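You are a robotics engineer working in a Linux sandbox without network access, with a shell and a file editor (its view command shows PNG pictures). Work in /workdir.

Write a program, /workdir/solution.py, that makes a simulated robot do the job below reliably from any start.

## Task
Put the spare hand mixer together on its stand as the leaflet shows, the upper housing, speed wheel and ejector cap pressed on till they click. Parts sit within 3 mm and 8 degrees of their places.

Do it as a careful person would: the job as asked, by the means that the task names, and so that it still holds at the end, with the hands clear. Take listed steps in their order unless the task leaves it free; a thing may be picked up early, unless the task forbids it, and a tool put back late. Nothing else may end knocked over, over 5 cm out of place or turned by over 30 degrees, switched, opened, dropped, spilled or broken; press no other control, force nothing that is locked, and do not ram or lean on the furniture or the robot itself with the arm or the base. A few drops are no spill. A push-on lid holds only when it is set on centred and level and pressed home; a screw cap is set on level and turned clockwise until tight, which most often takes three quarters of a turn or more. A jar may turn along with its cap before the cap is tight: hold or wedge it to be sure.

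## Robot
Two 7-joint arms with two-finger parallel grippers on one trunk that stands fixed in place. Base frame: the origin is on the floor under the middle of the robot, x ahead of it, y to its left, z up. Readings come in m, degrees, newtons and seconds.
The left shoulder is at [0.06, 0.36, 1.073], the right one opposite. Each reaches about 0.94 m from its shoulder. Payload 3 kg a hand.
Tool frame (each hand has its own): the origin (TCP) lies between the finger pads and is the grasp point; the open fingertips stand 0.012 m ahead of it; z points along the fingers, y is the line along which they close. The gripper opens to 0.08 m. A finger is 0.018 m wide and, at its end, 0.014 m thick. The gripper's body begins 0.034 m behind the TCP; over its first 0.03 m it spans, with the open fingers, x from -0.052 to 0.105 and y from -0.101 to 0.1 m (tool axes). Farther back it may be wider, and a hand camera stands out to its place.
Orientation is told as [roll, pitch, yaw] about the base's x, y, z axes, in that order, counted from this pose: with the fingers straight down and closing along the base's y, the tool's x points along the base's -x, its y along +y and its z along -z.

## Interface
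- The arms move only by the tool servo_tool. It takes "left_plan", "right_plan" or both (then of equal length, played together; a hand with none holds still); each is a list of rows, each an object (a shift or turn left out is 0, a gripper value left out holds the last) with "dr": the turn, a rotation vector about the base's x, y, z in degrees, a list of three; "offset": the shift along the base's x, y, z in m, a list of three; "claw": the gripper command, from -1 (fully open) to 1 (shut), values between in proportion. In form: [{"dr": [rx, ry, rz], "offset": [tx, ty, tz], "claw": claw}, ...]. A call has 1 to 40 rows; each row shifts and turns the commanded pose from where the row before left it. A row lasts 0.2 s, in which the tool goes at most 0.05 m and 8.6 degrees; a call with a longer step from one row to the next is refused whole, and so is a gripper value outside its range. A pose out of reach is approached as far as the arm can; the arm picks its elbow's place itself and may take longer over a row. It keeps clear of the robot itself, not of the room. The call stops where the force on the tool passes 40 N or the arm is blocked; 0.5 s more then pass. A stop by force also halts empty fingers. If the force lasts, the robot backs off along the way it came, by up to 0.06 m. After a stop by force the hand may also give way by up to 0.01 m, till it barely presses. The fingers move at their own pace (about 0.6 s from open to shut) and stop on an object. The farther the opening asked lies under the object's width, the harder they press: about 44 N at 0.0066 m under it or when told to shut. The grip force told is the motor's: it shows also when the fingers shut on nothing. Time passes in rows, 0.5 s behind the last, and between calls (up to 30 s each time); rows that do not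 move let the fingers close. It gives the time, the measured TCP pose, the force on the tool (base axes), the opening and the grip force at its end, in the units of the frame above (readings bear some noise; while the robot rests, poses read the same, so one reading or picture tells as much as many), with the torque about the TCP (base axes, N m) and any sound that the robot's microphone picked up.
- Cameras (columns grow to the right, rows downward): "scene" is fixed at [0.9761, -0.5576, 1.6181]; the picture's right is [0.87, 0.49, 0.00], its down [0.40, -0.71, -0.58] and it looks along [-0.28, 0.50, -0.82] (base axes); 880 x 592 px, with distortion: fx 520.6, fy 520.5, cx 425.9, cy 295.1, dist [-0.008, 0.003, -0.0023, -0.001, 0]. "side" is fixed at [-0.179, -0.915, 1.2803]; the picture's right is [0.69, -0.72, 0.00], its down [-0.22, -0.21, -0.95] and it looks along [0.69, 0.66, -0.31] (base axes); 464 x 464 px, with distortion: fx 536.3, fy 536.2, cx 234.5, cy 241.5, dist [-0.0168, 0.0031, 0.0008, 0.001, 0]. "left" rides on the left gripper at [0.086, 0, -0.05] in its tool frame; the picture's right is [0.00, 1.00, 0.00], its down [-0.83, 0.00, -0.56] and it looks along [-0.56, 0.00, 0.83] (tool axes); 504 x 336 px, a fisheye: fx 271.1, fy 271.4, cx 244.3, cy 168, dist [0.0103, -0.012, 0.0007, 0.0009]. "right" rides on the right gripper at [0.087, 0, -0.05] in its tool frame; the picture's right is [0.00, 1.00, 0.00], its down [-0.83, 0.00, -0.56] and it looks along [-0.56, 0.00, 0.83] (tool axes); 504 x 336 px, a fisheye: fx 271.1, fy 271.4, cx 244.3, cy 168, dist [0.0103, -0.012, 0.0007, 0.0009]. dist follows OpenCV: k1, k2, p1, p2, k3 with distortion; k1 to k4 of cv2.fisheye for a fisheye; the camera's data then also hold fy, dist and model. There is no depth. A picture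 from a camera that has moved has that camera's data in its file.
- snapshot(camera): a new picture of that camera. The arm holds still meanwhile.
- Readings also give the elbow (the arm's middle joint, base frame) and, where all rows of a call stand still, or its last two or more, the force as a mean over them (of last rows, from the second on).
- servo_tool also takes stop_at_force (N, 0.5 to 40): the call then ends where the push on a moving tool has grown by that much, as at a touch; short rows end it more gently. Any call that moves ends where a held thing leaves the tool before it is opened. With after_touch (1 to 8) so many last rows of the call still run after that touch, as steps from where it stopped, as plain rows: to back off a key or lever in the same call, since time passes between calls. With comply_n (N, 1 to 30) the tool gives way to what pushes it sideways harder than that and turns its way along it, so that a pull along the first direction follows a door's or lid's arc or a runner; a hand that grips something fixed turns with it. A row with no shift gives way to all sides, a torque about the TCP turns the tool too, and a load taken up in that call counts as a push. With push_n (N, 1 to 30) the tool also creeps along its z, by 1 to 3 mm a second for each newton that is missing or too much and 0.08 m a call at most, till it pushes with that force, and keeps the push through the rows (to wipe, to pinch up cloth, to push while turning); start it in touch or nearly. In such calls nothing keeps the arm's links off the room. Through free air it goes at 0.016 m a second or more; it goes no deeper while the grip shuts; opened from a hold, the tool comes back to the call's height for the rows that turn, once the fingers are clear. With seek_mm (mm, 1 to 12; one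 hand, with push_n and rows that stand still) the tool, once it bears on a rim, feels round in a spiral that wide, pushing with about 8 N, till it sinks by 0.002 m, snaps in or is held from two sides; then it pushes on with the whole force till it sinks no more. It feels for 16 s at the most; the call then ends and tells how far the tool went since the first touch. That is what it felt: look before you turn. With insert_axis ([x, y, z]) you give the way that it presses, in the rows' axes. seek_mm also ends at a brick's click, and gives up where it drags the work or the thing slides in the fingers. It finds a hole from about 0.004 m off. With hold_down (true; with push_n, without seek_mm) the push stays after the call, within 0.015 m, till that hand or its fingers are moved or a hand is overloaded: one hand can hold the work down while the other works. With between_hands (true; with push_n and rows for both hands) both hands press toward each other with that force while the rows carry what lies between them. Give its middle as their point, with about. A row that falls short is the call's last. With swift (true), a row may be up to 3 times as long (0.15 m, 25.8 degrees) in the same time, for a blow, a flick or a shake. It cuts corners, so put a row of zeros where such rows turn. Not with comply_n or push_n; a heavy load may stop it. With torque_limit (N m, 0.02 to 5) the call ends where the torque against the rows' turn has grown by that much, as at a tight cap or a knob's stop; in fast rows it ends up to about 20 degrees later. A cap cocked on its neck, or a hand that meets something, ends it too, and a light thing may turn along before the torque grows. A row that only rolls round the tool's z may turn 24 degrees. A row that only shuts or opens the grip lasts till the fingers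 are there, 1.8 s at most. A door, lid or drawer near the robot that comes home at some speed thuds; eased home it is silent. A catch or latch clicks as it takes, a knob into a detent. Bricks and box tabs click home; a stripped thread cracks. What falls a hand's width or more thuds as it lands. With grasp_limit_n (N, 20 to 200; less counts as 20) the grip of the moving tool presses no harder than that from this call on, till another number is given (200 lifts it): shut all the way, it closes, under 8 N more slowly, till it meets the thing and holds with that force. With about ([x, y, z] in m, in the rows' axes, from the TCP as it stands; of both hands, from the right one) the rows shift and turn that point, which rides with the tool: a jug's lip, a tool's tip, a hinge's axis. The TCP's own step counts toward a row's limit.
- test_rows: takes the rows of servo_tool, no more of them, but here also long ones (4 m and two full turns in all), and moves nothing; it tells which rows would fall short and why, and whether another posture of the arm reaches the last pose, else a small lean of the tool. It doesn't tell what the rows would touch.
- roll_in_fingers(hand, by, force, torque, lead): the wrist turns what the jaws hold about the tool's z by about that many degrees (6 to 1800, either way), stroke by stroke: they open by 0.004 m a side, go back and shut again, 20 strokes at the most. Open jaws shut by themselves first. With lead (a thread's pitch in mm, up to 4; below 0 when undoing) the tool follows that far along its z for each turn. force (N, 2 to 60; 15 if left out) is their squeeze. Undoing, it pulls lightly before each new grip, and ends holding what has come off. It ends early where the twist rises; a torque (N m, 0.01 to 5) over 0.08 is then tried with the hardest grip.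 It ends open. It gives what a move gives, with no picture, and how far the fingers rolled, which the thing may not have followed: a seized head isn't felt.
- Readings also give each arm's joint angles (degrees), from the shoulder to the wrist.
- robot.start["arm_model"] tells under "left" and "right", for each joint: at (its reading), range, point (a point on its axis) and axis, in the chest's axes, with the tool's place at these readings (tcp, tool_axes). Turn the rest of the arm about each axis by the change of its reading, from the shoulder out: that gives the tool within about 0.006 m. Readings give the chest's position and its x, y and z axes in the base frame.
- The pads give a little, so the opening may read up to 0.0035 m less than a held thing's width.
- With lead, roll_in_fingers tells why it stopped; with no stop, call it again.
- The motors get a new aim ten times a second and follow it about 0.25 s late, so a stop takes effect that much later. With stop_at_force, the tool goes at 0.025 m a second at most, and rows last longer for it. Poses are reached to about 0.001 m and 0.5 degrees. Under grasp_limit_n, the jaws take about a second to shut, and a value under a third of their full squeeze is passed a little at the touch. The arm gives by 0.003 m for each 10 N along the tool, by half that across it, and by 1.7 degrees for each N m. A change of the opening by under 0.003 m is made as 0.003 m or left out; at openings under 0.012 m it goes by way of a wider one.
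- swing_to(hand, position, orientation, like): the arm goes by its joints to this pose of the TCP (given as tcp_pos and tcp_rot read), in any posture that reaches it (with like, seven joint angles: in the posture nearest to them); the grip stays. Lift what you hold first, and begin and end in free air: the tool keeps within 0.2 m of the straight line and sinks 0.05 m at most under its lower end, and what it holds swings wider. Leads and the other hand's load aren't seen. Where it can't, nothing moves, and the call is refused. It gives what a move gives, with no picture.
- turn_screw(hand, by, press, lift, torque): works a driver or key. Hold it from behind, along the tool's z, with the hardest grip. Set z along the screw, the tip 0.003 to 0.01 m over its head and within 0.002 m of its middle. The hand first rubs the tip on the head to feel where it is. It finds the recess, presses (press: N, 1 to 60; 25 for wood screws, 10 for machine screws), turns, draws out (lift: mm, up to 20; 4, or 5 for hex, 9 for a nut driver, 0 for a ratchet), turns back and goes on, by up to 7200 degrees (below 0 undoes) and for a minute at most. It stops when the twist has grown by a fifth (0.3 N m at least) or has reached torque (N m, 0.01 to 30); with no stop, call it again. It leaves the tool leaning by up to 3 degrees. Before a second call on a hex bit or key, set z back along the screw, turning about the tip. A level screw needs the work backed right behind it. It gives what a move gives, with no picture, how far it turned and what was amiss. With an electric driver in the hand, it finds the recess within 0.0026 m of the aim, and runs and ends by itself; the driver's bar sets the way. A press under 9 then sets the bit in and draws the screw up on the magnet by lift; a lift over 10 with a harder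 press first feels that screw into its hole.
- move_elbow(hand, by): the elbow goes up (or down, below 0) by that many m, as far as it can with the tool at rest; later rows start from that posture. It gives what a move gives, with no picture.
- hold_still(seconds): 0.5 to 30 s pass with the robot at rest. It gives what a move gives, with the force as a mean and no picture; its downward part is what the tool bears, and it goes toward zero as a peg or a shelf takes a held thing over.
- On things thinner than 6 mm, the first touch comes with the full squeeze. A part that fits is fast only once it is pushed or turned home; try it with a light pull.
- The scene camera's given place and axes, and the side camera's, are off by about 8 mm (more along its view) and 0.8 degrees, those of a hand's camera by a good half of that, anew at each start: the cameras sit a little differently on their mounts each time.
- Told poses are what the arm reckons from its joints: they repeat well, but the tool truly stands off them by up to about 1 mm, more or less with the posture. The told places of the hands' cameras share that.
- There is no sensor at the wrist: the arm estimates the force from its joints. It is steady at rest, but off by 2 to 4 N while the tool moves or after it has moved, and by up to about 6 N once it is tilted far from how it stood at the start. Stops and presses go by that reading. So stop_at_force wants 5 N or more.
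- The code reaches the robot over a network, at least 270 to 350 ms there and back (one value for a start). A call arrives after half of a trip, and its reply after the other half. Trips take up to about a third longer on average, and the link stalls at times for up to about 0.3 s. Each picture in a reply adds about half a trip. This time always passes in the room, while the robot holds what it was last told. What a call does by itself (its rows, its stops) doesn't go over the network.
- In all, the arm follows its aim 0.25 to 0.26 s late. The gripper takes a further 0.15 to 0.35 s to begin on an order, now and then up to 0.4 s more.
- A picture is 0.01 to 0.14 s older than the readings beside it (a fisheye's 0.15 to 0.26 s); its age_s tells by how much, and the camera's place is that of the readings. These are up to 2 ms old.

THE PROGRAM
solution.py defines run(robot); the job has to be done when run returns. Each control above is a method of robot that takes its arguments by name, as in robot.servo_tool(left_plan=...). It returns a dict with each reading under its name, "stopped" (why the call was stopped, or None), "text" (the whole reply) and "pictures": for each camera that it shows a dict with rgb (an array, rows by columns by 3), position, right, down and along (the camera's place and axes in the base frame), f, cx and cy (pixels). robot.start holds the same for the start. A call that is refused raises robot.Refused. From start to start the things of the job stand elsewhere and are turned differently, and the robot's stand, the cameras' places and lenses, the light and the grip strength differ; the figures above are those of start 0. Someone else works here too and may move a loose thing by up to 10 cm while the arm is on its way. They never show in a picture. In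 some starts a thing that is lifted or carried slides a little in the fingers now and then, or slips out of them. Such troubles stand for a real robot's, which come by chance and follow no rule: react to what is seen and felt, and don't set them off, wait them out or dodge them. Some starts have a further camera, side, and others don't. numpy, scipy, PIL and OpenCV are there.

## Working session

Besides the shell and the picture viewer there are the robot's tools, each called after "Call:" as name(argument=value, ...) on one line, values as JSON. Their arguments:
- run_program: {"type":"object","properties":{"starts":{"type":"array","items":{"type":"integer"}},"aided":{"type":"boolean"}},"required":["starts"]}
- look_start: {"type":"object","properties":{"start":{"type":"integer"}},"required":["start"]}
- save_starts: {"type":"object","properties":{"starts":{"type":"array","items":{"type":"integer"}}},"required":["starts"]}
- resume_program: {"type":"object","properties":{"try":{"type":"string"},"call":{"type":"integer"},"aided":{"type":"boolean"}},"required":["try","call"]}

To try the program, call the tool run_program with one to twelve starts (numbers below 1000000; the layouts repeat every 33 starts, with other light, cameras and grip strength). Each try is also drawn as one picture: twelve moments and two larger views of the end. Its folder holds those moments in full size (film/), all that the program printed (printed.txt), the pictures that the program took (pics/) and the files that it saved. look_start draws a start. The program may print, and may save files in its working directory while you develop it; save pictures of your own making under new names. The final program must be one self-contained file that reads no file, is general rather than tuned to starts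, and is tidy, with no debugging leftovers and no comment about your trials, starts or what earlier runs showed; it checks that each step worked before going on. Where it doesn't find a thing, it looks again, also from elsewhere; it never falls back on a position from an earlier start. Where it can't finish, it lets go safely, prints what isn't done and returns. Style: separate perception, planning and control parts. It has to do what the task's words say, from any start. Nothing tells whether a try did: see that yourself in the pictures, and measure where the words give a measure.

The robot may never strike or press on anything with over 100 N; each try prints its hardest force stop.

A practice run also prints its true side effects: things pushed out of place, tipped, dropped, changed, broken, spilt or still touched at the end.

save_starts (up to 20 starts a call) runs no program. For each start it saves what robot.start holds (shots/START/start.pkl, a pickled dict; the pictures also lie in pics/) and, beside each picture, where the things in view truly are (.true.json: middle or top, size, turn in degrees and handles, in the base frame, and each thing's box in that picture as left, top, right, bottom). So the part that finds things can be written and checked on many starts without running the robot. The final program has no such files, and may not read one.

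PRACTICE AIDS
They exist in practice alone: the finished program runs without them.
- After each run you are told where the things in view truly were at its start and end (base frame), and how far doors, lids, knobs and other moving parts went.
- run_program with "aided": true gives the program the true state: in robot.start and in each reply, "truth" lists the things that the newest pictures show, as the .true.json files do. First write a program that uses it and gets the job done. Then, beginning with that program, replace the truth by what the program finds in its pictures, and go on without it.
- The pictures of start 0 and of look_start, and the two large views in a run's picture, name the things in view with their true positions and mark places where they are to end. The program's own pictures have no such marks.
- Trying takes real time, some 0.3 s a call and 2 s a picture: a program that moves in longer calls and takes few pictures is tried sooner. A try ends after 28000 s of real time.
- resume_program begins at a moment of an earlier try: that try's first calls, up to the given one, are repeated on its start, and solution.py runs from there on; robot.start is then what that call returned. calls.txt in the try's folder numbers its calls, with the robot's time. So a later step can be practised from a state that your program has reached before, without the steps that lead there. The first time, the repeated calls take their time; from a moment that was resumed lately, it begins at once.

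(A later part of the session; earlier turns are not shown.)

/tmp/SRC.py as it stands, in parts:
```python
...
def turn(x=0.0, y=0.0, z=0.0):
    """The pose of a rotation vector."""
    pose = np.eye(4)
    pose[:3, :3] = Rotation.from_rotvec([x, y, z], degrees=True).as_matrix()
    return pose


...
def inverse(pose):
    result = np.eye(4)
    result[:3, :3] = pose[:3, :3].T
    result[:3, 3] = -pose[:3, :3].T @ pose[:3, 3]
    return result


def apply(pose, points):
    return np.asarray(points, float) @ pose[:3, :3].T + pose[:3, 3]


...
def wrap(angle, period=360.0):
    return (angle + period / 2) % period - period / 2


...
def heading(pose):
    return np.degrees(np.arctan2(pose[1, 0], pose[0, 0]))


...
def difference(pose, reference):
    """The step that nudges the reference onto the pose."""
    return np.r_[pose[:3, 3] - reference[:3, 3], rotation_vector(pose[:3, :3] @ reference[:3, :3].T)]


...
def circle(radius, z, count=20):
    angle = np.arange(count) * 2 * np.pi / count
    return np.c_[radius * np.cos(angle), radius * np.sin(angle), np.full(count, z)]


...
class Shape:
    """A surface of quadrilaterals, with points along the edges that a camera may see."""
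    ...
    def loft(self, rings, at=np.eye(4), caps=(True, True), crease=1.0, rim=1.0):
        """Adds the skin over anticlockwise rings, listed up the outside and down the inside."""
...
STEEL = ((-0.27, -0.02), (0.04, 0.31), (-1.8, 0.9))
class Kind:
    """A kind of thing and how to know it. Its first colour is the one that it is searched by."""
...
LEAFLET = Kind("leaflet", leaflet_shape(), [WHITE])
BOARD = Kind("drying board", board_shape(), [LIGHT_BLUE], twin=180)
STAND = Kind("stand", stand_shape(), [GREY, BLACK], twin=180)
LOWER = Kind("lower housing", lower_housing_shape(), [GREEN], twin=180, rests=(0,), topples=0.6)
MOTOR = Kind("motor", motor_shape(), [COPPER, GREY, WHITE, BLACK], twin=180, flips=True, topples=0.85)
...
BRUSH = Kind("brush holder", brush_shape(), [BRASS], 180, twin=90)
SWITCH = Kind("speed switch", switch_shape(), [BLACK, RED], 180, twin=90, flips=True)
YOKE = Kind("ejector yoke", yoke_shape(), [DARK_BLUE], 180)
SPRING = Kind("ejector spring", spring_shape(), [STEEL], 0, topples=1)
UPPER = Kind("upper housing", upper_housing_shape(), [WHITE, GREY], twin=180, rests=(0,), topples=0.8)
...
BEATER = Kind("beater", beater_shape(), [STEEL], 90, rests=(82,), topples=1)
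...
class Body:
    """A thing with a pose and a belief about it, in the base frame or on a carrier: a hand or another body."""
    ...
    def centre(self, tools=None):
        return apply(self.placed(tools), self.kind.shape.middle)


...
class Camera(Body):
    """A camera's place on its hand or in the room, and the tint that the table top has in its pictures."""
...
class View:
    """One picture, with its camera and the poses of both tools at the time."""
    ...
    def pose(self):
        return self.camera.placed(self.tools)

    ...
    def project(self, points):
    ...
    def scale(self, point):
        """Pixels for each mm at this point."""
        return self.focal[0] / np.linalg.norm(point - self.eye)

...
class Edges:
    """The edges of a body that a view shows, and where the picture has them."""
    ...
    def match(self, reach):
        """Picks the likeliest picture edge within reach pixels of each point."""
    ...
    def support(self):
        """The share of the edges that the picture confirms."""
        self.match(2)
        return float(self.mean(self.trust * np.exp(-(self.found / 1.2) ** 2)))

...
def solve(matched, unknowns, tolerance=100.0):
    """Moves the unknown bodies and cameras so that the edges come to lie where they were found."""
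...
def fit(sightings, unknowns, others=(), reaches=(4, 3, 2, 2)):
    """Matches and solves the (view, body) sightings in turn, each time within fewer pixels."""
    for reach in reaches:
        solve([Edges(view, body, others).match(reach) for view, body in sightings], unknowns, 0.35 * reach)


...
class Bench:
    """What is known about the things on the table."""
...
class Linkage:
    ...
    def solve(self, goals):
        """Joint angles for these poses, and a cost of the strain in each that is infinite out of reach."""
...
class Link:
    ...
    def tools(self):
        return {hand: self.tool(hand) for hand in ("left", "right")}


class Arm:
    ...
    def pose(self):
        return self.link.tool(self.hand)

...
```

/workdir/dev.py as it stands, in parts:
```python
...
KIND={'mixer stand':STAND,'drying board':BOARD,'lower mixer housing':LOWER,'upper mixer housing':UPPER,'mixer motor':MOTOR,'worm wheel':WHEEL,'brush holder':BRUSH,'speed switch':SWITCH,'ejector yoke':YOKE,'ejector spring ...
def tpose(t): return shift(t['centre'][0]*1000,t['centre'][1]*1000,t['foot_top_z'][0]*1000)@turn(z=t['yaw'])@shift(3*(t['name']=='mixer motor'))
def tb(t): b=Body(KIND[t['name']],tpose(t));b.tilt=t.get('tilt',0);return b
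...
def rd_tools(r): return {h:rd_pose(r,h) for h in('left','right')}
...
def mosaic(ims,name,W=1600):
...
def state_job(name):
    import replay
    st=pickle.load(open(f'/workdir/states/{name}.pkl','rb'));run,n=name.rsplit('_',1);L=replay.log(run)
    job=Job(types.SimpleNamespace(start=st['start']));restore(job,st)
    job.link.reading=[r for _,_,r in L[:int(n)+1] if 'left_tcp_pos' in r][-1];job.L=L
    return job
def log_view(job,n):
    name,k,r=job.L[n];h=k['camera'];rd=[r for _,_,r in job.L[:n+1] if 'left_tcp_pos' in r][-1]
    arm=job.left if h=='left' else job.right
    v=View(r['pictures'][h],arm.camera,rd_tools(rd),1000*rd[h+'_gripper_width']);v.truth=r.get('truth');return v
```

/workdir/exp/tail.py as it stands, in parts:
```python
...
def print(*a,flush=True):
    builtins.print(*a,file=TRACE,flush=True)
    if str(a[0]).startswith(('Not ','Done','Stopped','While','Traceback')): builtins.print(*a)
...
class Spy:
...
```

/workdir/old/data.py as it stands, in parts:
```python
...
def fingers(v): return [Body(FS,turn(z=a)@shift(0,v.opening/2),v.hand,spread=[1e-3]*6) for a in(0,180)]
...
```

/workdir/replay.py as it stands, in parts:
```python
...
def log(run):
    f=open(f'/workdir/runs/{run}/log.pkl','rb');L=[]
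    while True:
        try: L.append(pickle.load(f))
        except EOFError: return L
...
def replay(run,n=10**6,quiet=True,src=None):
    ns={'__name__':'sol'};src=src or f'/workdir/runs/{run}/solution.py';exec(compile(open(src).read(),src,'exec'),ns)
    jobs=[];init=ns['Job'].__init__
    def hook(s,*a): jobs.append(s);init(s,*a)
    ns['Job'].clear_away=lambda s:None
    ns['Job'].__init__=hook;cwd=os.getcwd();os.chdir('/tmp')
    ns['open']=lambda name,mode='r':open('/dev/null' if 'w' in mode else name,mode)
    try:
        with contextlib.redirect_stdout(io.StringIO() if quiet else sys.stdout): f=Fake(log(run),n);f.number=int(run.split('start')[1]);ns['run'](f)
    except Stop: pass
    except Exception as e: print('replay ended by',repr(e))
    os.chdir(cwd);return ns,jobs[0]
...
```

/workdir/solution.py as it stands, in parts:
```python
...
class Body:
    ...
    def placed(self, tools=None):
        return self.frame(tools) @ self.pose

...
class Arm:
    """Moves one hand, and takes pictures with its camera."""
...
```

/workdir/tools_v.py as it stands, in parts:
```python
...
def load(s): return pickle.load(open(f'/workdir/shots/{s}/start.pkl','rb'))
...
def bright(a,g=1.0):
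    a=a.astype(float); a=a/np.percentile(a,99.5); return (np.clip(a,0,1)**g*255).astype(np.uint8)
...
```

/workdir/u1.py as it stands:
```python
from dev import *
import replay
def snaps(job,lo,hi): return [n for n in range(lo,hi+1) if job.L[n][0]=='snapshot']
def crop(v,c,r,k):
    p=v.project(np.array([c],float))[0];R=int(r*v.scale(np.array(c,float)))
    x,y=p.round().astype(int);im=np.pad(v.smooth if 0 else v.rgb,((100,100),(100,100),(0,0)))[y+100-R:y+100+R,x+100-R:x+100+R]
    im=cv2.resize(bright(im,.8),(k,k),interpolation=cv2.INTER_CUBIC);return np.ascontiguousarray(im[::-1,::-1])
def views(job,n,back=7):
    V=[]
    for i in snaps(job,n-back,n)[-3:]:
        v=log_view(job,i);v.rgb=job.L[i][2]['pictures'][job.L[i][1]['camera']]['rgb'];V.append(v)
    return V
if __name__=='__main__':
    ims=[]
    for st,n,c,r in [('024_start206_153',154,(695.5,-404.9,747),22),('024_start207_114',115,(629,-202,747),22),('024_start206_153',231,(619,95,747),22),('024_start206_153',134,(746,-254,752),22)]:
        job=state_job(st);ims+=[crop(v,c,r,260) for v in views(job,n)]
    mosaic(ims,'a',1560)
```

```bash
cd /workdir && grep -h -A1 "taken" runs/025_start*/trace.txt >/dev/null; for s in 330 331 334 337 339 340 341 342 344 345 346 347; do awk '/== ejector spring/{f=1} f&&/taken|in hand/{print; n++} n==2{exit}' runs/025_start$s/trace.txt | cut -c1-100 | tr '\n' '|'; echo; done; echo --- 330; awk '/== speed switch/{f=1} f' runs/025_start330/trace.txt | head -24 | cut -c1-130; echo --- 346;  awk '/== ejector yoke/{f=1} f' runs/025_start346/trace.txt | grep -v "^ \[" | head -40 | cut -c1-150
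```

```text
[254]   taken 0.45 [ 0.3 -0.1 -0.1 -0.  -0.   0. ] err[ 0.   1.4 -1.2] yaw0 lean0/0|[257]   in hand 0.54 [-0.1 -0.   1.1 -0.   0.2  0. ] err[1.2 0.4 0.6] yaw0 lean0/0|
[244]   taken 0.43 [ 0.9  0.  -0.1  0.  -0.  -0. ] err[-0.5  0.5 -1.2] yaw0 lean0/0|[247]   in hand 0.45 [ 0.   0.1 -0.1  0.   0.2 -0. ] err[ 0.2  0.4 -0.7] yaw0 lean0/0|
[217]   taken 0.54 [-2.1 -0.1  0.1 -0.  -0.  -0. ] err[ 3.1 -1.9 -1. ] yaw0 lean0/0|[220]   in hand 0.68 [-0.1  0.  -0.3 -0.   0.1 -0. ] err[ 3.7 -1.8 -1.5] yaw0 lean0/0|
[177]   taken 0.39 [-5.6 -0.1  0.6 -0.  -0.   0. ] err[ 6.  -0.6 -0.5] yaw0 lean0/0|[180]   in hand 0.61 [ 0.   0.  -1.4  0.   0.2 -0. ] err[ 4.9 -3.1 -1.4] yaw0 lean0/0|
[189]   taken 0.38 [-5.2 -0.2  0.5 -0.   0.   0. ] err[ 5.7 -0.  -0.6] yaw0 lean0/0|[192]   in hand 0.63 [ 0.  -0.  -1.2 -0.   0.1  0. ] err[ 5.  -2.8 -1.4] yaw0 lean0/0|
[171]   taken 0.50 [-3.3  0.1  0.2  0.  -0.  -0. ] err[ 3.7 -0.5 -0.9] yaw0 lean0/0|[174]   in hand 0.60 [-0.1 -0.  -0.8 -0.  -0.1  0. ] err[ 2.6 -2.2 -1.3] yaw0 lean0/0|
[168]   taken 0.40 [-1.1  0.   0.1  0.   0.   0. ] err[ 0.  -0.1 -1. ] yaw0 lean0/0|[171]   in hand 0.56 [-0.1  0.   0.7  0.  -0.1  0. ] err[0.5 0.3 0.1] yaw0 lean0/0|
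[164]   taken 0.53 [-2.8 -0.1  0.3 -0.   0.  -0. ] err[ 2.6 -0.8 -0.8] yaw0 lean0/0|[167]   in hand 0.62 [-0.1  0.1 -0.4  0.   0.2 -0. ] err[ 2.7 -0.5 -0.4] yaw0 lean1/0|
[172]   taken 0.43 [-4.9 -0.1  0.6 -0.  -0.   0. ] err[ 4.6 -1.4 -0.5] yaw0 lean0/0|[175]   in hand 0.68 [-0.  -0.  -1.2  0.  -0.2 -0. ] err[ 3.6 -1.7 -1.5] yaw0 lean0/0|
[169]   taken 0.33 [-7.6  0.1  0.9 -0.  -0.  -0. ] err[8.6 1.5 0.8] yaw0 lean0/0|[172]   in hand 0.57 [ 0.1  0.1 -3.2  0.   0.  -0. ] err[ 7.3 -4.4 -2.4] yaw0 lean0/0|
[173]   taken 0.44 [ 1.1 -0.1 -0.2 -0.  -0.   0. ] err[-1.8 -0.3 -1.3] yaw0 lean0/0|[176]   in hand 0.57 [-0.   0.   1.2 -0.   0.   0. ] err[-2.2  0.2  0.1] yaw0 lean0/0|
[218]   taken 0.30 [-5.6  0.1  0.7  0.  -0.1 -0. ] err[ 0.5 -0.1 -0.1] yaw0 lean0/0|[221]   in hand 0.43 [-0.  -0.   0.6 -0.   0.   0. ] err[ 0.3 -0.7  1. ] yaw0 lean0/0|
--- 330
[118] == speed switch 282.00
[118] plan right 6.22 (26, 0.0, 'seat', 15.0) [ 0. -0. -1.] [[ 0.  0. -1.]
 [ 0.  0. 36.]]
[120] pre [0.7, 0.26] err[-1.2  0.8  0.4] yaw-1 lean0/0 [-1.6  1.5 -0.  -0.  -0.  -1.8]
[122] at part 0.40 [ 0.1  1.   0.4 -0.3 -0.1  0.1]
[123] gripped 25.10 26 [ 0.8  0.   0.5  0.  -0.3  0. ]
[124]   taken 0.70 [-0.4  0.  -0.3  0.1  0.   0. ] err[ 0.1  1.3 -0.9] yaw-0 lean0/0
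[127]   in hand 0.45 [-0.2 -0.   4.8 -0.   0.1 -0. ] err[-0.3  1.5  3.8] yaw0 lean0/0
[127] parent [0.54] err[-1.2 -0.  -0.2] yaw-1 lean0/0
[133] down [0. 0.] 10.61 [ 0.9  0.5 10.6  0.1 -0.1  0.1] [0.5, 0.3, 1.2]
[137] down [-0.5 -0.5] 10.40 [ 0.7  0.3 10.4  0.1 -0.1 -0. ] [0.1, 3.4, 2.2]
[142] down [-1.   0.5] 10.52 [-0.1  0.4 10.5  0.1 -0.4  0.2] [4.0, 0.7, 0.3]
[147] down [-1. -1.] 10.42 [-0.5  0.  10.4  0.1 -0.2  0.1] [1.2, 4.6, 2.2]
[150] down [ 1. -1.] 14.40 [ 0.9 -0.6 14.4  0.   0.1  0.1] [-1.4, 2.6, 2.5]
[154] down [0.5 1.5] 10.30 [ 1.1  1.3 10.3 -0.2  0.  -0.2] [-0.2, 0.3, 0.9]
[158] down [-2.  0.] 10.53 [-1.   0.4 10.5 -0.1 -0.3 -0.3] [4.6, 2.2, 1.4]
[163] down [ 0. -2.] 14.74 [ 0.8 -0.9 14.7  0.2 -0.3  0.1] [-1.6, 2.3, 1.6]
[167] down [2. 0.] 10.50 [ 1.9  0.5 10.5 -0.3  0.3  0.1] [-1.1, 1.7, 1.1]
[172] down [-0.5  2. ] 10.49 [-1.2  1.9 10.5  0.1 -0.1 -0.4] [1.1, 1.0, 1.0]
[177] down [-1.5 -1.5] 10.56 [-0.8 -0.1 10.5  0.2 -0.3 -0. ] [0.6, 5.1, 1.0]
[182] down [-1. -2.] 10.61 [-1.1 -0.9 10.6  0.3  0.  -0.1] [1.0, 2.8, 1.2]
[185] down [-2.   1.5] 10.50 [-1.5  1.4 10.5  0.1  0.  -0. ] [0.0, 0.4, 1.6]
[189] down [ 1.5 -2. ] 13.11 [ 1.  -0.8 13.1  0.  -0.1  0.1] [-0.8, 2.7, -0.3]
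Setback: the speed switch does not go home.
--- 346
[142] == ejector yoke 332.20
[142] plan right 0.22 (18, 0.128, 'seat', 15.0) [-0.1 -0.  -1. ] [[-0.  -0.1 -1. ]
[144] pre [0.81] err[-0.4 -0.5 -0.1] yaw0 lean0/0 [-1.1  0.5 -0.  -0.   0.   0.1]
[147] at part 0.55 [-0.1 -0.9  0.6  0.2 -0.1 -0.1]
[148] gripped 16.90 18 [-0.1  0.   0.7  0.   0.1 -0. ]
[149]   taken 0.71 [ 0.3  0.1 -0.2  0.1  0.2  0.2] err[-0.7 -0.4 -0.3] yaw1 lean0/0
[153]   in hand 0.58 [ 0.  -0.2  0.1  0.  -0.3  0.1] err[-0.8  0.6 -0.2] yaw-0 lean0/1
[153] parent [0.51] err[-2.6  0.6 -0.1] yaw-0 lean0/0
[159] down [0. 0.] -0.13 [ 0.7  0.1 -0.1 -0.2  0.  -0.1] [0.7, 0.6, 4.2]
[163]   confirm ejector yoke 0.71 [   1.4   -0.4   -0.8   -1.     0.4 -179.5] err[-3.2 -1.7 -0.9] yaw0 lean1/0
[163] == ejector spring 378.80
[163] plan left 3.00 (13, 0.45, 'seat', 15.0) [ 0.2 -0.1 -1. ] [[ 0.3  0.  -1. ]
[167] pre [0.57] err[-1.  -0.4 -0.1] yaw0 lean0/0 [-1.4 -0.2 -0.  -0.  -0.   0. ]
[171] at part -0.18 [ 0.1  0.4 -0.2  0.2  0.1  0.1]
[172] gripped 12.20 13 [-0.2 -0.  -0.2  0.  -0.2  0. ]
[173]   taken 0.44 [ 1.1 -0.1 -0.2 -0.  -0.   0. ] err[-1.8 -0.3 -1.3] yaw0 lean0/0
[176]   in hand 0.57 [-0.   0.   1.2 -0.   0.   0. ] err[-2.2  0.2  0.1] yaw0 lean0/0
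[176] parent [0.69] err[-1.3 -0.8 -0.1] yaw0 lean0/0
[180] down [0. 0.] 1.05 [ 0.1  0.1  1.1 -0.  -0.2 -0.1] [-0.1, -1.4, 5.5]
[184]   confirm ejector spring 0.63 [   0.    -0.2   -0.4   -0.8    0.7 -120. ] err[-0.6 -1.1 -1.1] yaw0 lean1/0
[184] == upper housing 431.80
[187] parent [0.47] err[-1.5  1.2 -0. ] yaw0 lean0/0
[187]   confirm motor 0.60 [ 0.6  1.4 -1.1 -0.7  0.8 -0.4] err[ 0.1 -0.3 -1. ] yaw0 lean1/0
[187]   confirm worm wheel 0.69 [ 1.1  2.2 -0.1  0.6  0.5 89.9] err[-0.3 -0.3 -0.2] yaw0 lean1/0
[187]   confirm brush holder 0.36 [  1.3   0.4   0.   -0.6   0.3 179.6] err[-1.2 -0.4  0.1] yaw0 lean0/0
[187]   confirm brush holder 0.34 [   1.1   -0.3   -0.     0.8   -0.5 -179.9] err[-0.9 -0.4  0. ] yaw1 lean1/0
[187]   confirm speed switch 0.48 [  0.1  -0.7  -0.3   1.    0.1 178.9] err[-0.5  0.9  0.2] yaw0 lean1/0
[187]   confirm ejector yoke 0.62 [  1.9   3.1  -0.7   0.7   0.1 179.8] err[ 0.1 -0.8 -0.7] yaw0 lean0/0
[187]   confirm ejector spring 0.73 [   0.3   -0.1   -0.3   -0.1   -0.6 -120. ] err[ 0.1 -0.5 -1.6] yaw0 lean1/0
[187] == ejector yoke 448.60
[193] retrieve [762.  -39.8 810.1] [(0.51, 4), (0.4, 14), (0.33, 154), (0.27, 64), (0.26, 50)] err[-1.3 -1.2  2.7] yaw0 lean4/0
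[193] plan right 8.92 (18, 0.328, 'seat', 15.0) [ 0.1  0.1 -1. ] [[ 0.   0.1 -1. ]
[195] pre [0.48] err[-3.2 -0.8  2.7] yaw-0 lean4/0 [-2.   0.3 -0.  -0.1  1.  -0.2]
[197] at part 0.77 [ 1.   0.1  0.9  0.  -0.  -0. ]
[198] gripped 16.60 18 [ 1.1 -0.   0.8  0.   0.  -0. ]
[199]   taken 0.46 [ 0.1 -0.5 -0.5  1.4  0.1  0.3] err[-3.3 -0.3  2.2] yaw0 lean3/0
Setback: the ejector yoke cannot be set in as it is held.
[200] == ejector yoke 494.90
[200] put down 8.74 0.00 [645. 145. 740.] 0.00 [ 0.1  0.1 -1. ]
[202]   in hand 0.55 [-0.  -0.2 -0.   0.1  0.2  0.1] err[-3.2 -1.   2.2] yaw0 lean0/2
```

```bash
cd /workdir && export OMP_NUM_THREADS=1 OPENBLAS_NUM_THREADS=1; echo --- 340; awk '/== beater/{f=1} f' runs/025_start340/trace.txt | grep -v "^ \[" | sed -n 12,36p | cut -c1-150; echo --- 334; grep -B12 -m1 "put down" runs/025_start334/trace.txt | grep -v "^ \[" | cut -c1-150;  echo --- 347; grep -B8 -m1 "put down" runs/025_start347/trace.txt | grep -v "^ \[" | cut -c1-150; time (for s in 330 331 334 337 339 340 341 342 344 345 346 347; do echo 025_start$s 12; done | xargs -P2 -L1 python replay.py >/dev/null)
```

```text
--- 340
[416] down [0. 0.] 0.45 [ 0.1 -0.2  0.4 -0.   0.2  0.2] [1.5, -1.6, 10.0]
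[420]   confirm beater 0.49 [-0.8 -1.6  0.4 -0.2  0.4 -0.7] err[-1.1 -2.9  0.2] yaw-3 lean0/3
[420] == beater 1092.70
[420] plan left 0.15 (45, 0.128, 'pass', 15.0) [ 0.7 -0.  -0.7] [[  0.7   0.   -0.7]
[423] pre [0.75] err[ 0.9 -0.2 -0.1] yaw-2 lean0/2 [-1.7  0.6  0.  -0.1 -0.1 -0.4]
[427] at part 0.06 [-0.3  0.3 -0.2 -0.4  0.2  0.1]
[428] gripped 43.90 45 [-0.3 -0.   0.1 -0.  -0.2  0. ]
[431]   in hand 0.72 [ 0.6 -0.3  0.5 -0.1 -0.3  1.9] err[ 0.1 -0.6  0.3] yaw-0 lean0/2
[434]   taker sees [0.63] [-0.8 -0.7 -1.5  0.3 -0.1  0.7] err[-0.7 -1.8 -1.2] yaw-0 lean1/2
[436] at part 0.00 [-0.2 -0.  -0.2  0.   0.2  0.1]
[437] gripped 4.40 6 [ 0.2 -0.  -0.1 -0.  -0.1 -0. ]
[443]   in hand 0.52 [ 1.  -0.1  1.6  0.2 -0.3 -0.1] err[ 0.3 -0.5  0.4] yaw-0 lean0/1
[448] down [0. 0.] 22.99 [ 0.7 -1.2 23.  -0.2  0.   0.4] [-0.6, -1.5, 4.1]
[452] down [-0.5  0.5] 23.88 [-0.2  0.1 23.9 -0.2 -0.1 -0.2] [2.4, -2.6, 4.9]
[455] down [ 1.5 -1. ] 24.39 [ 1.5 -1.1 24.4  0.3 -0.1 -0.1] [0.5, -1.2, 6.6]
[459] down [-0.5 -1.5] 0.69 [-0.4 -1.3  0.7  0.2  0.2  0.5] [1.9, -1.6, 8.3]
[463]   confirm beater 0.36 [-0.4  6.6  0.3  1.5 -0.  -2. ] err[ 1.9  0.3 -0. ] yaw-2 lean2/3
[463] == beater 1201.10
[469] retrieve [ 736.2 -208.1  830.7] [(0.3, 154), (0.3, 1), (0.29, 2), (0.27, 81), (0.27, 165)] None
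[475] traces [ 740.9 -207.7] [[ 749.  -242.7  815. ]
[482] retrieve [ 749.  -242.7  815. ] [(0.33, 2), (0.32, 1), (0.28, 44), (0.28, 48), (0.24, 151)] None
[488] retrieve [ 734.  -209.7  884. ] [(0.34, 84), (0.34, 87), (0.34, 1), (0.32, 1), (0.28, 166)] None
[492] retrieve [ 923.  -311.7  818. ] [(0.5, 83), (0.49, 87), (0.48, 85), (0.48, 82), (0.47, 83)] err[ 221.1 -108.1  -78.4] yaw0 lean82/3
Setback: no hand can take the beater where it is.
[492] == beater 1339.60
--- 334
[121]   in hand 0.77 [-0.1  0.  -0.1  0.   0.5 -0. ] err[-0.   1.   0.5] yaw1 lean1/0
[121] parent [0.62] err[ 1.1  0.6 -0.1] yaw0 lean0/0
[125] down [0. 0.] 4.07 [-0.6  0.2  4.  -0.1  0.1 -0.1] [0.3, -0.7, 1.1]
[129]   confirm brush holder 0.76 [  -0.1    0.5   -0.1    0.1   -0.  -179.8] err[ 1.2  1.1 -0.1] yaw0 lean0/0
[129] == brush holder 293.50
[129] plan right 25.32 (12, 0.16, 'move', 15.0) [ 0.1 -0.  -1. ] [[ 0.   0.1 -1. ]
[131] pre [0.82, 0.56] err[ 0.8 -0.7 -0. ] yaw0 lean0/0 [-0.7  0.4 -0.  -0.  -0.   1. ]
[133] at part -0.14 [ 0.6 -0.  -0.1  0.  -0.3 -0.2]
[134] gripped 11.60 12 [ 0.5 -0.  -0.1  0.   0.3 -0. ]
[135]   taken 0.82 [-0.5 -0.  -0.1  0.1 -0.2 -0.1] err[ 1.3 -0.6 -0.1] yaw0 lean0/0
[136] == brush holder 311.50
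[136] put down 9.55 0.00 [ 645. -330.  740.] 0.00 [-0.   0.1 -1. ]
--- 347
[232]   confirm ejector spring 0.71 [   0.    -0.4   -0.2    0.3   -0.3 -120.2] err[ 1.8  1.1 -0.6] yaw0 lean0/0
[232] plan right 37.80 (np.float64(28.154843886040787), np.float64(10.456381081055625), 'free', 15.0) [ 0.2 -0.  -1. ] [[ -0.    0.2  -1. ]
[234] pre [0.65, 0.46] err[0.5 1.8 0.5] yaw0 lean0/0 [-2.7  3.2  0.1  0.1  0.   0.4]
[236] at part 0.68 [ 0.2 -0.1  0.7  0.   0.2 -0.2]
[237] gripped 27.40 28.15 [ 0.   0.   2.4  0.   0.  -0. ]
[238]   taken 0.43 [ 0.6  0.5  0.3  0.6 -0.1 -0.1] err[ 1.2  1.2 -1.2] yaw-0 lean0/2
[239] == upper housing 623.60
[239] put down 5.90 0.00 [ 670. -530.  740.] 0.00 [-0.1 -0.1 -1. ]
real	2m24.530s
user	4m40.002s
sys	0m4.066s
```

```bash
cd /workdir && export OMP_NUM_THREADS=1 OPENBLAS_NUM_THREADS=1; cat > cal.py <<'E'
"""true mounts from all pictures with the truth, against the survey's"""
from dev import *
import os
def all_views(job):
    V=[]
    for n,(name,k,r) in enumerate(job.L):
        if name=='snapshot':
            v=log_view(job,n);v.n=n;V.append(v)
    return V
def good(v):
    B=[]
    for t in v.truth or []:
        if t['name'] in KIND and t.get('tilt',0)==0 and KIND[t['name']] not in (SPRING,BEATER,LEAFLET) and min(np.linalg.norm(1000*np.array(t['centre'])[:2]-T[:2,3])+abs(1000*t['centre'][2]-T[2,3])*0 for T in v.tools.values())>-1: B.append(tb(t))
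    return B
if __name__=='__main__':
  for s in sys.argv[1:]:
    job=state_job(f'025_start{s}_12');V=all_views(job)
    cams=[a.camera for a in job.arms.values()];sur=[c.pose.copy() for c in cams]
    S=[]
    for v in V:
        if v.fingers[0].pose[1,3]*2<12 or 1:
            B=good(v);v.B=B
            S+=[(v,b) for b in B if abs(b.pose[2,3]-740)<1.5 and b.kind in(STAND,BOARD,LOWER,UPPER,MOTOR,YOKE,SWITCH,BRUSH) and Edges(v,b,B).in_sight>0.5 and np.linalg.norm(b.centre()-v.eye)<330]
    for c in cams: c.prior=c.told
    for reach in (4,3,2,2): solve([Edges(v,b,v.B,most=300).match(reach) for v,b in S],cams,0.35*reach)
    for c,p,h in zip(cams,sur,'LR'):
        pts=np.array([[0,0,0],[0,0,70],[0,0,200.]]);e=[apply(p@inverse(c.pose),q)-q for q in pts]
        print(s,h,sum(v.camera is c for v,b in S),'true-told',difference(c.pose,c.told).round(1),'survey-true',difference(p,c.pose).round(1),'err@tcp,70,200',*np.round(e,1))
    pickle.dump([c.pose for c in cams],open(f'states/025_start{s}_truecam.pkl','wb'))
E
(python cal.py 330 331 334 337 339 340 > /tmp/c1.log &  python cal.py 341 342 344 345 346 347 > /tmp/c2.log; wait); cat /tmp/c1.log /tmp/c2.log
```

```text
330 L 25 true-told [ 7.3  0.4 -8.6  0.4 -0.5  0.3] survey-true [-0.4  0.5  0.   0.  -0.1  0. ] err@tcp,70,200 [-0.5  0.4 -0.1] [-0.6  0.3 -0.1] [-0.7  0.2 -0.1]
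330 R 56 true-told [ 1.9 -1.1 -4.1  0.2 -0.1 -0.5] survey-true [-0.2  1.   0.4  0.1 -0.2  0.1] err@tcp,70,200 [-0.4  0.8  0.1] [-0.6  0.6  0.1] [-1.   0.3  0.1]
331 L 23 true-told [-2.4 -3.3 -1.5 -0.1 -0.  -0.2] survey-true [-0.3  0.6  0.4  0.1 -0.1  0. ] err@tcp,70,200 [-0.4  0.5  0.3] [-0.5  0.4  0.3] [-0.7  0.3  0.3]
331 R 63 true-told [ -1.   -0.2 -10.2   0.1   0.3  -0.2] survey-true [ 0.7 -0.9  0.3  0.1 -0.1 -0.1] err@tcp,70,200 [ 0.6 -0.9  0.1] [ 0.5 -1.   0.1] [ 0.2 -1.2  0.1]
334 L 12 true-told [ 2.9 -2.1 -3.2 -0.1 -0.8  0.3] survey-true [-1.  -0.1 -0.2  0.  -0.  -0.1] err@tcp,70,200 [-1.1  0.  -0.2] [-1.1  0.  -0.2] [-1.2 -0.  -0.2]
334 R 61 true-told [ 4.6 -0.3  3.7 -0.5 -0.  -0.3] survey-true [-0.8 -0.7  0.6  0.  -0.2 -0. ] err@tcp,70,200 [-0.9 -0.7  0.3] [-1.2 -0.7  0.3] [-1.6 -0.8  0.3]
337 L 52 true-told [ 2.3  6.1  1.   0.1 -0.4 -0.3] survey-true [-0.6  0.3 -0.1  0.1  0.   0.1] err@tcp,70,200 [-0.5  0.2 -0.1] [-0.5  0.1 -0.1] [-0.4 -0.1 -0.1]
337 R 59 true-told [-2.7  3.6 -3.2 -0.  -0.3  0.1] survey-true [ 1.5 -0.2  0.6 -0.  -0.4 -0.2] err@tcp,70,200 [ 1.1  0.  -0. ] [ 0.6  0.1 -0. ] [-0.3  0.2 -0. ]
339 L 22 true-told [-3.4 -1.4  6.1  0.1 -0.8 -0.2] survey-true [-0.5  0.3 -0.2  0.1 -0.1 -0. ] err@tcp,70,200 [-0.6  0.2 -0.3] [-0.7  0.1 -0.3] [-0.8 -0.2 -0.3]
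339 R 59 true-told [-5.6  7.   8.2 -0.7  0.4 -0.4] survey-true [ 1.4 -0.1  0.5  0.1 -0.4  0.1] err@tcp,70,200 [ 1.2 -0.3 -0. ] [ 0.7 -0.4 -0. ] [-0.2 -0.7 -0. ]
340 L 31 true-told [-0.3  1.7 -1.1  0.2 -0.6 -0.2] survey-true [-0.2 -0.3 -0.4  0.1  0.1 -0. ] err@tcp,70,200 [-0.2 -0.3 -0.3] [-0.1 -0.4 -0.3] [ 0.  -0.5 -0.3]
340 R 55 true-told [-2.   1.1 -1.1  0.3 -0.3 -0.3] survey-true [-1.6  0.2  0.4  0.1  0.1  0.1] err@tcp,70,200 [-1.5 -0.1  0.5] [-1.4 -0.2  0.5] [-1.2 -0.4  0.5]
341 L 16 true-told [ 0.8 -2.7  1.5 -0.1 -0.2  0. ] survey-true [-0.   0.6  0.5  0.1 -0.1  0.1] err@tcp,70,200 [-0.1  0.4  0.3] [-0.3  0.2  0.3] [-0.6 -0.1  0.3]
341 R 36 true-told [-2.2  6.8  2.4 -0.2 -0.6 -0.1] survey-true [-1.2  0.6 -0.2  0.2 -0.   0.2] err@tcp,70,200 [-1.2  0.1 -0.3] [-1.2 -0.2 -0.3] [-1.3 -0.6 -0.3]
342 L 17 true-told [-3.2  0.1 -0.1  0.2  0.  -0.3] survey-true [-0.4  0.9  0.1  0.1 -0.1  0. ] err@tcp,70,200 [-0.5  0.8 -0.1] [-0.6  0.7 -0.1] [-0.9  0.5 -0.1]
342 R 49 true-told [ 2.2 -0.  -0.5 -0.2  0.   0.1] survey-true [-1.3 -0.1 -0.2  0.1 -0.  -0. ] err@tcp,70,200 [-1.3 -0.1 -0.3] [-1.4 -0.2 -0.3] [-1.4 -0.4 -0.3]
344 L 52 true-told [-3.9 -2.   8.2  0.3 -0.1  0. ] survey-true [-0.3 -0.8  0.1  0.  -0.1 -0.2] err@tcp,70,200 [-0.3 -0.5  0. ] [-0.4 -0.5  0. ] [-0.5 -0.6  0. ]
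344 R 87 true-told [ 2.5  3.  -7.3 -0.5 -0.5 -0.1] survey-true [-0.9  0.3  0.3  0.1 -0.1  0.1] err@tcp,70,200 [-1.   0.1  0.2] [-1.1 -0.   0.2] [-1.3 -0.2  0.2]
345 L 33 true-told [-0.9  2.   4.7 -0.3 -0.3  0.1] survey-true [ 0.   0.2  0.2  0.1 -0.1  0.1] err@tcp,70,200 [-0.1  0.  -0. ] [-0.2 -0.1 -0. ] [-0.5 -0.3 -0. ]
345 R 46 true-told [ 1.7  2.1 -0.2 -0.4 -0.1 -0.9] survey-true [-1.1  0.3 -0.4  0.1  0.1  0.2] err@tcp,70,200 [-1.  -0.1 -0.3] [-0.9 -0.1 -0.3] [-0.8 -0.3 -0.3]
346 L 40 true-told [ 9.2  1.  -8.7  0.1 -0.6  0.2] survey-true [ 0.  -0.4  1.9  0.2 -0.4 -0. ] err@tcp,70,200 [-0.3 -0.5  1.3] [-0.8 -0.7  1.3] [-1.6 -1.1  1.3]
346 R 58 true-told [ 1.6 -2.  -9.6 -0.2 -0.5 -0.5] survey-true [ 0.6  0.6  0.6  0.1 -0.3  0.3] err@tcp,70,200 [0.3 0.1 0.3] [-0.   0.   0.3] [-0.6 -0.2  0.3]
347 L 24 true-told [ 3.7 -3.6  0.5 -0.3  0.2 -0.3] survey-true [-0.9 -0.5  0.   0.   0.   0. ] err@tcp,70,200 [-0.9 -0.6  0. ] [-0.9 -0.6  0. ] [-0.8 -0.7  0. ]
347 R 58 true-told [4.7 5.3 1.  0.3 0.3 0.6] survey-true [ 0.1 -0.6 -0.4  0.  -0.2 -0.1] err@tcp,70,200 [-0.  -0.4 -0.6] [-0.3 -0.5 -0.6] [-0.7 -0.6 -0.6]
```

```bash
cd /workdir && export OMP_NUM_THREADS=1 OPENBLAS_NUM_THREADS=1; cat > exp/cases.py <<'E'
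def hook_cases(out):
    def state(bench):
        B=[b for b in bench.bodies if b.kind.name!='hand']
        return B,dict(level=bench.level,bodies=[(b.kind.name,b.pose,B.index(b.carrier) if b.carrier in B else b.carrier,b.height,b.strayed) if b.carrier in B or not hasattr(b.carrier,'pose') else (b.kind.name,b.placed(),None,None,False) for b in B],missing=[(b.kind.name,b.pose) for b in bench.missing])
    look=Arm.look
    def looked(arm):
        v=look(arm);v.n=Spy.now.n;return v
    Arm.look=looked
    def wrap_(name):
        f=getattr(Bench,name)
        def g(bench,views,*a,**k):
            B,st=state(bench);V=views if isinstance(views,list) else [views]
            A=[('body',B.index(x)) if isinstance(x,Body) and x in B else ('loose',x.kind.name,x.pose) if isinstance(x,Body) else ('kind',x.name) if isinstance(x,Kind) else ('val',x) for x in a]
            pickle.dump(dict(f=name,n=[getattr(v,'n',0) for v in V],cams=[(v.camera.told,v.camera.pose,v.camera.table_tint) for v in V],st=st,args=A,by=__import__('sys')._getframe(1).f_code.co_name),out);out.flush()
            return f(bench,views,*a,**k)
        setattr(Bench,name,g)
    for name in ('refind','refit','refit_held','retrieve','traces','discover'): wrap_(name)
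E
cat > mkcases.py <<'E'
import replay,sys,os,io,contextlib,pickle
run=sys.argv[1];n=int(sys.argv[2]) if len(sys.argv)>2 else 10**6
src=open(f'runs/{run}/solution.py').read()+'\n'+open('exp/cases.py').read()+f"\nimport builtins;hook_cases(builtins.open('/workdir/runs/{run}/cases.pkl','wb'))\n"
open(f'/tmp/{run}.py','w').write(src);replay.replay(run,n,src=f'/tmp/{run}.py');print(run,'done')
E
cat > mk <<'E'
#!/bin/bash
cd /workdir; (cat src/*.py exp/tail.py exp/cases.py; echo "hook_cases(open('cases.pkl','wb'))"; echo "OPT=dict($1)") > solution.py; python -m py_compile solution.py
E
(for a in "025_start330" 025_start331 025_start334 "025_start337 260" "025_start339 280" 025_start340 025_start341 025_start342 "025_start344 280" 025_start345 "025_start346 230" 025_start347 024_start200 024_start201 "024_start202 100" "024_start203 60" 024_start204 "024_start205 130" "024_start206 240" "024_start207 200" 024_start208 "022_start123 230"; do echo $a; done | xargs -P2 -L1 python mkcases.py > /tmp/mkcases.log 2>&1 &); cat > u4.py <<'E'
from u1 import *
ims=[]
for s,n in ((337,177),(337,180),(339,189),(339,192),(330,254),(330,257),(345,169),(345,172)):
    job=state_job(f'025_start{s}_12');v=views(job,n,0)[0]
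    t=[t for t in v.truth if t['name']=='ejector spring'];c=1000*np.array(t[0]['centre']) if t else v.tools['left'][:3,3]
    ims.append(crop(v,c,20,400))
mosaic(ims,'a',1600)
E
python u4.py
```

```text
(no output)
```

View /workdir/view/a.png

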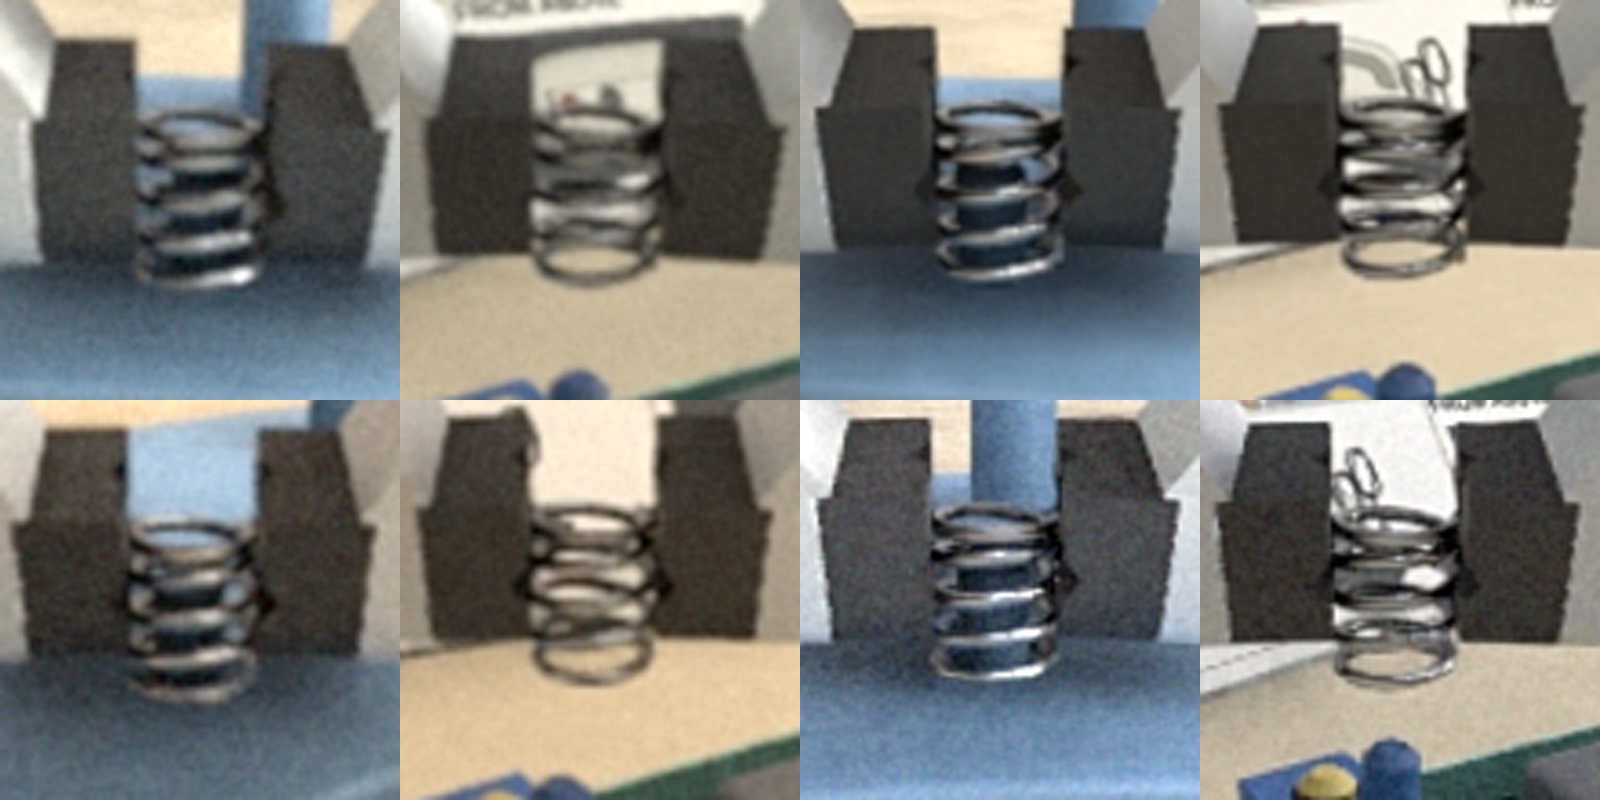

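```bash
cd /workdir && export OMP_NUM_THREADS=1 OPENBLAS_NUM_THREADS=1; cat > cs.py <<'E'
"""offline perception cases"""
from dev import *
import replay,os,functools
K={k.name:k for k in list(globals().values()) if isinstance(k,Kind)}
@functools.lru_cache(1)
def getlog(run): return replay.log(run)
def cases(run):
    f=open(f'runs/{run}/cases.pkl','rb');C=[]
    while True:
        try: c=pickle.load(f);c['run']=run;C.append(c)
        except Exception: return C
def runs(pat=''): return [r for r in sorted(os.listdir('runs')) if pat in r and os.path.exists(f'runs/{r}/cases.pkl')]
def kindname(c):
    a=c['args'][0];return c['st']['bodies'][a[1]][0] if a[0]=='body' else a[1]
def setup(c):
    L=getlog(c['run']);st=c['st'];bench=Bench();bench.level=st['level']
    B=[Body(K[n],p) for n,p,*_ in st['bodies']]
    for b,(n,p,ca,h,s) in zip(B,st['bodies']): b.carrier=B[ca] if isinstance(ca,int) else ca;b.height=h;b.strayed=s
    bench.bodies=B;bench.missing=[Body(K[n],p) for n,p in st['missing']];V=[]
    for n,(told,pose,tint) in zip(c['n'],c['cams']):
        name,k,r=L[n];h=k['camera'];rd=[r for _,_,r in L[:n+1] if 'left_tcp_pos' in r][-1]
        cam=Camera(r['pictures'][h],h);cam.told,cam.pose,cam.table_tint=told,pose,tint
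        v=View(r['pictures'][h],cam,rd_tools(rd),1000*rd[h+'_gripper_width']);v.truth=r.get('truth') or [];v.rgb=r['pictures'][h]['rgb'];v.n=n;V.append(v)
    A=[B[a[1]] if a[0]=='body' else Body(K[a[1]],a[2]) if a[0]=='loose' else K[a[1]] if a[0]=='kind' else a[1] for a in c['args']]
    return bench,V,A
def err(b,V):
    T=V[-1].tools;c=b.centre(T);ts=[t for v in V for t in v.truth if KIND.get(t['name']) is b.kind]
    if not ts: return np.full(3,np.nan),np.nan
    t=min(ts,key=lambda t:np.linalg.norm(1000*np.array(t['centre'])-c));return c-1000*np.array(t['centre']),t.get('tilt',0)
def crop(v,c,r,k):
    p=v.project(np.array([c],float))[0];R=int(r*v.scale(np.array(c,float)))
    x,y=p.round().astype(int);im=np.pad(v.rgb,((300,300),(300,300),(0,0)))[y+300-R:y+300+R,x+300-R:x+300+R]
    im=cv2.resize(bright(im,.8),(k,k),interpolation=cv2.INTER_CUBIC);return np.ascontiguousarray(im[::-1,::-1])
E
sleep 420; cat /tmp/mkcases.log
```

```text
025_start330 done
025_start331 done
025_start334 done
025_start337 done
025_start339 done
025_start341 done
025_start342 done
025_start340 done
025_start345 done
```

```bash
cd /workdir && export OMP_NUM_THREADS=1 OPENBLAS_NUM_THREADS=1; python - <<'E'
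s=open('cs.py').read()
s=s.replace("""    L=getlog(c['run']);st=c['st']""","""    st=c['st']""").replace("""    for n,(told,pose,tint) in zip(c['n'],c['cams']):
        name,k,r=L[n];h=k['camera'];rd=[r for _,_,r in L[:n+1] if 'left_tcp_pos' in r][-1]
""","""    for n,(told,pose,tint) in zip(c['n'],c['cams']):
        h,r,rd=pickle.load(open(f"runs/{c['run']}/shots/{n}.pkl",'rb'))
""")
s+='''def split(run):
    if os.path.exists(f'runs/{run}/shots'): return
    os.makedirs(f'runs/{run}/shots');rd=None
    for n,(name,k,r) in enumerate(replay.log(run)):
        if 'left_tcp_pos' in r: rd={a:b for a,b in r.items() if a.startswith(('left_','right_'))}
        if name=='snapshot': pickle.dump((k['camera'],dict(pictures={k['camera']:r['pictures'][k['camera']]},truth=r.get('truth')),rd),open(f'runs/{run}/shots/{n}.pkl','wb'))
def select(f=None,kind=None,by=None,pat=''):
    out=[]
    for run in runs(pat):
        split(run);out+=[c for c in cases(run) if (not f or c['f']==f) and (not kind or kindname(c) in kind) and (not by or c['by'] in by) and 0 not in c['n'] and c['n']]
    return out
def tag(c): return f"{c['run'][1:3]}_{c['run'][9:]}:{c['n'][-1]}"
'''
open('cs.py','w').write(s)
E
sleep 300; cat /tmp/mkcases.log | wc -l; cat > u5.py <<'E'
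from cs import *
def helix(turns,hand,phase,R=5.8,w=0.75,H=15.8,flat=1.0,n=14):
    t=np.linspace(0,turns+2*flat,int((turns+2*flat)*n)+1);a=hand*2*np.pi*t+np.radians(phase)
    P=np.c_[R*np.cos(a),R*np.sin(a),w+(H-2*w)*np.clip((t-flat)/turns,0,1)]
    sh=Shape(1.0);rings=[]
    for p,b in zip(P,a):
        c=circle(w,0,6);rings.append(p+np.outer(c[:,0],[np.cos(b),np.sin(b),0])-hand*np.outer(c[:,1],[0,0,1]))
    return sh.loft(rings,caps=(False,False),crease=0)
if __name__=='__main__':
    C=select('refit_held',['ejector spring'],['seat'],'025')[:8];S=[setup(c) for c in C]
    for turns in (3,3.5,4,4.5):
      for hand in (1,-1):
        kind=Kind('s',helix(turns,hand,0),[STEEL],0);out=[]
        for bench,V,A in S:
            t=[t for t in V[0].truth if t['name']=='ejector spring'][0];best=[]
            for ph in range(0,360,45):
                b=Body(kind,tpose(t)@turn(z=ph),spread=(.7,.7,.7,1,1,20));fit([(V[0],b)],[b],(),(2,2,2));best.append((Edges(V[0],b).support(),wrap(heading(b.pose)-t['yaw'])))
            out.append('%.2f/%4.0f'%max(best))
        print(turns,hand,*out)
E
python u5.py
```

```text
15
3 1 0.55/  48 0.51/ 178 0.62/ 136 0.53/-171 0.56/ 170 0.51/  90 0.64/-135 0.55/ 135
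3 -1 0.56/-140 0.50/ 178 0.59/-136 0.56/ -99 0.55/  97 0.48/-136 0.63/-138 0.55/  -6
3.5 1 0.59/-130 0.55/-121 0.69/-128 0.59/ -93 0.63/ 136 0.53/ 128 0.74/ -93 0.61/ -94
3.5 -1 0.56/ 176 0.52/ 127 0.60/-177 0.52/ -48 0.58/-178 0.50/ -89 0.63/  43 0.58/ -56
4 1 0.58/ 140 0.49/-180 0.60/ 128 0.55/-141 0.56/  93 0.51/  48 0.65/-175 0.60/ 136
4 -1 0.55/ -53 0.48/-134 0.58/ -90 0.52/  -9 0.54/  87 0.49/ -41 0.63/ 171 0.57/  45
4.5 1 0.54/  98 0.54/ -41 0.61/ -96 0.52/-179 0.54/ -94 0.50/  48 0.64/-172 0.53/-132
4.5 -1 0.57/ -91 0.48/ 174 0.58/ -94 0.52/  83 0.57/ -78 0.47/ -86 0.63/ -94 0.53/-136
```

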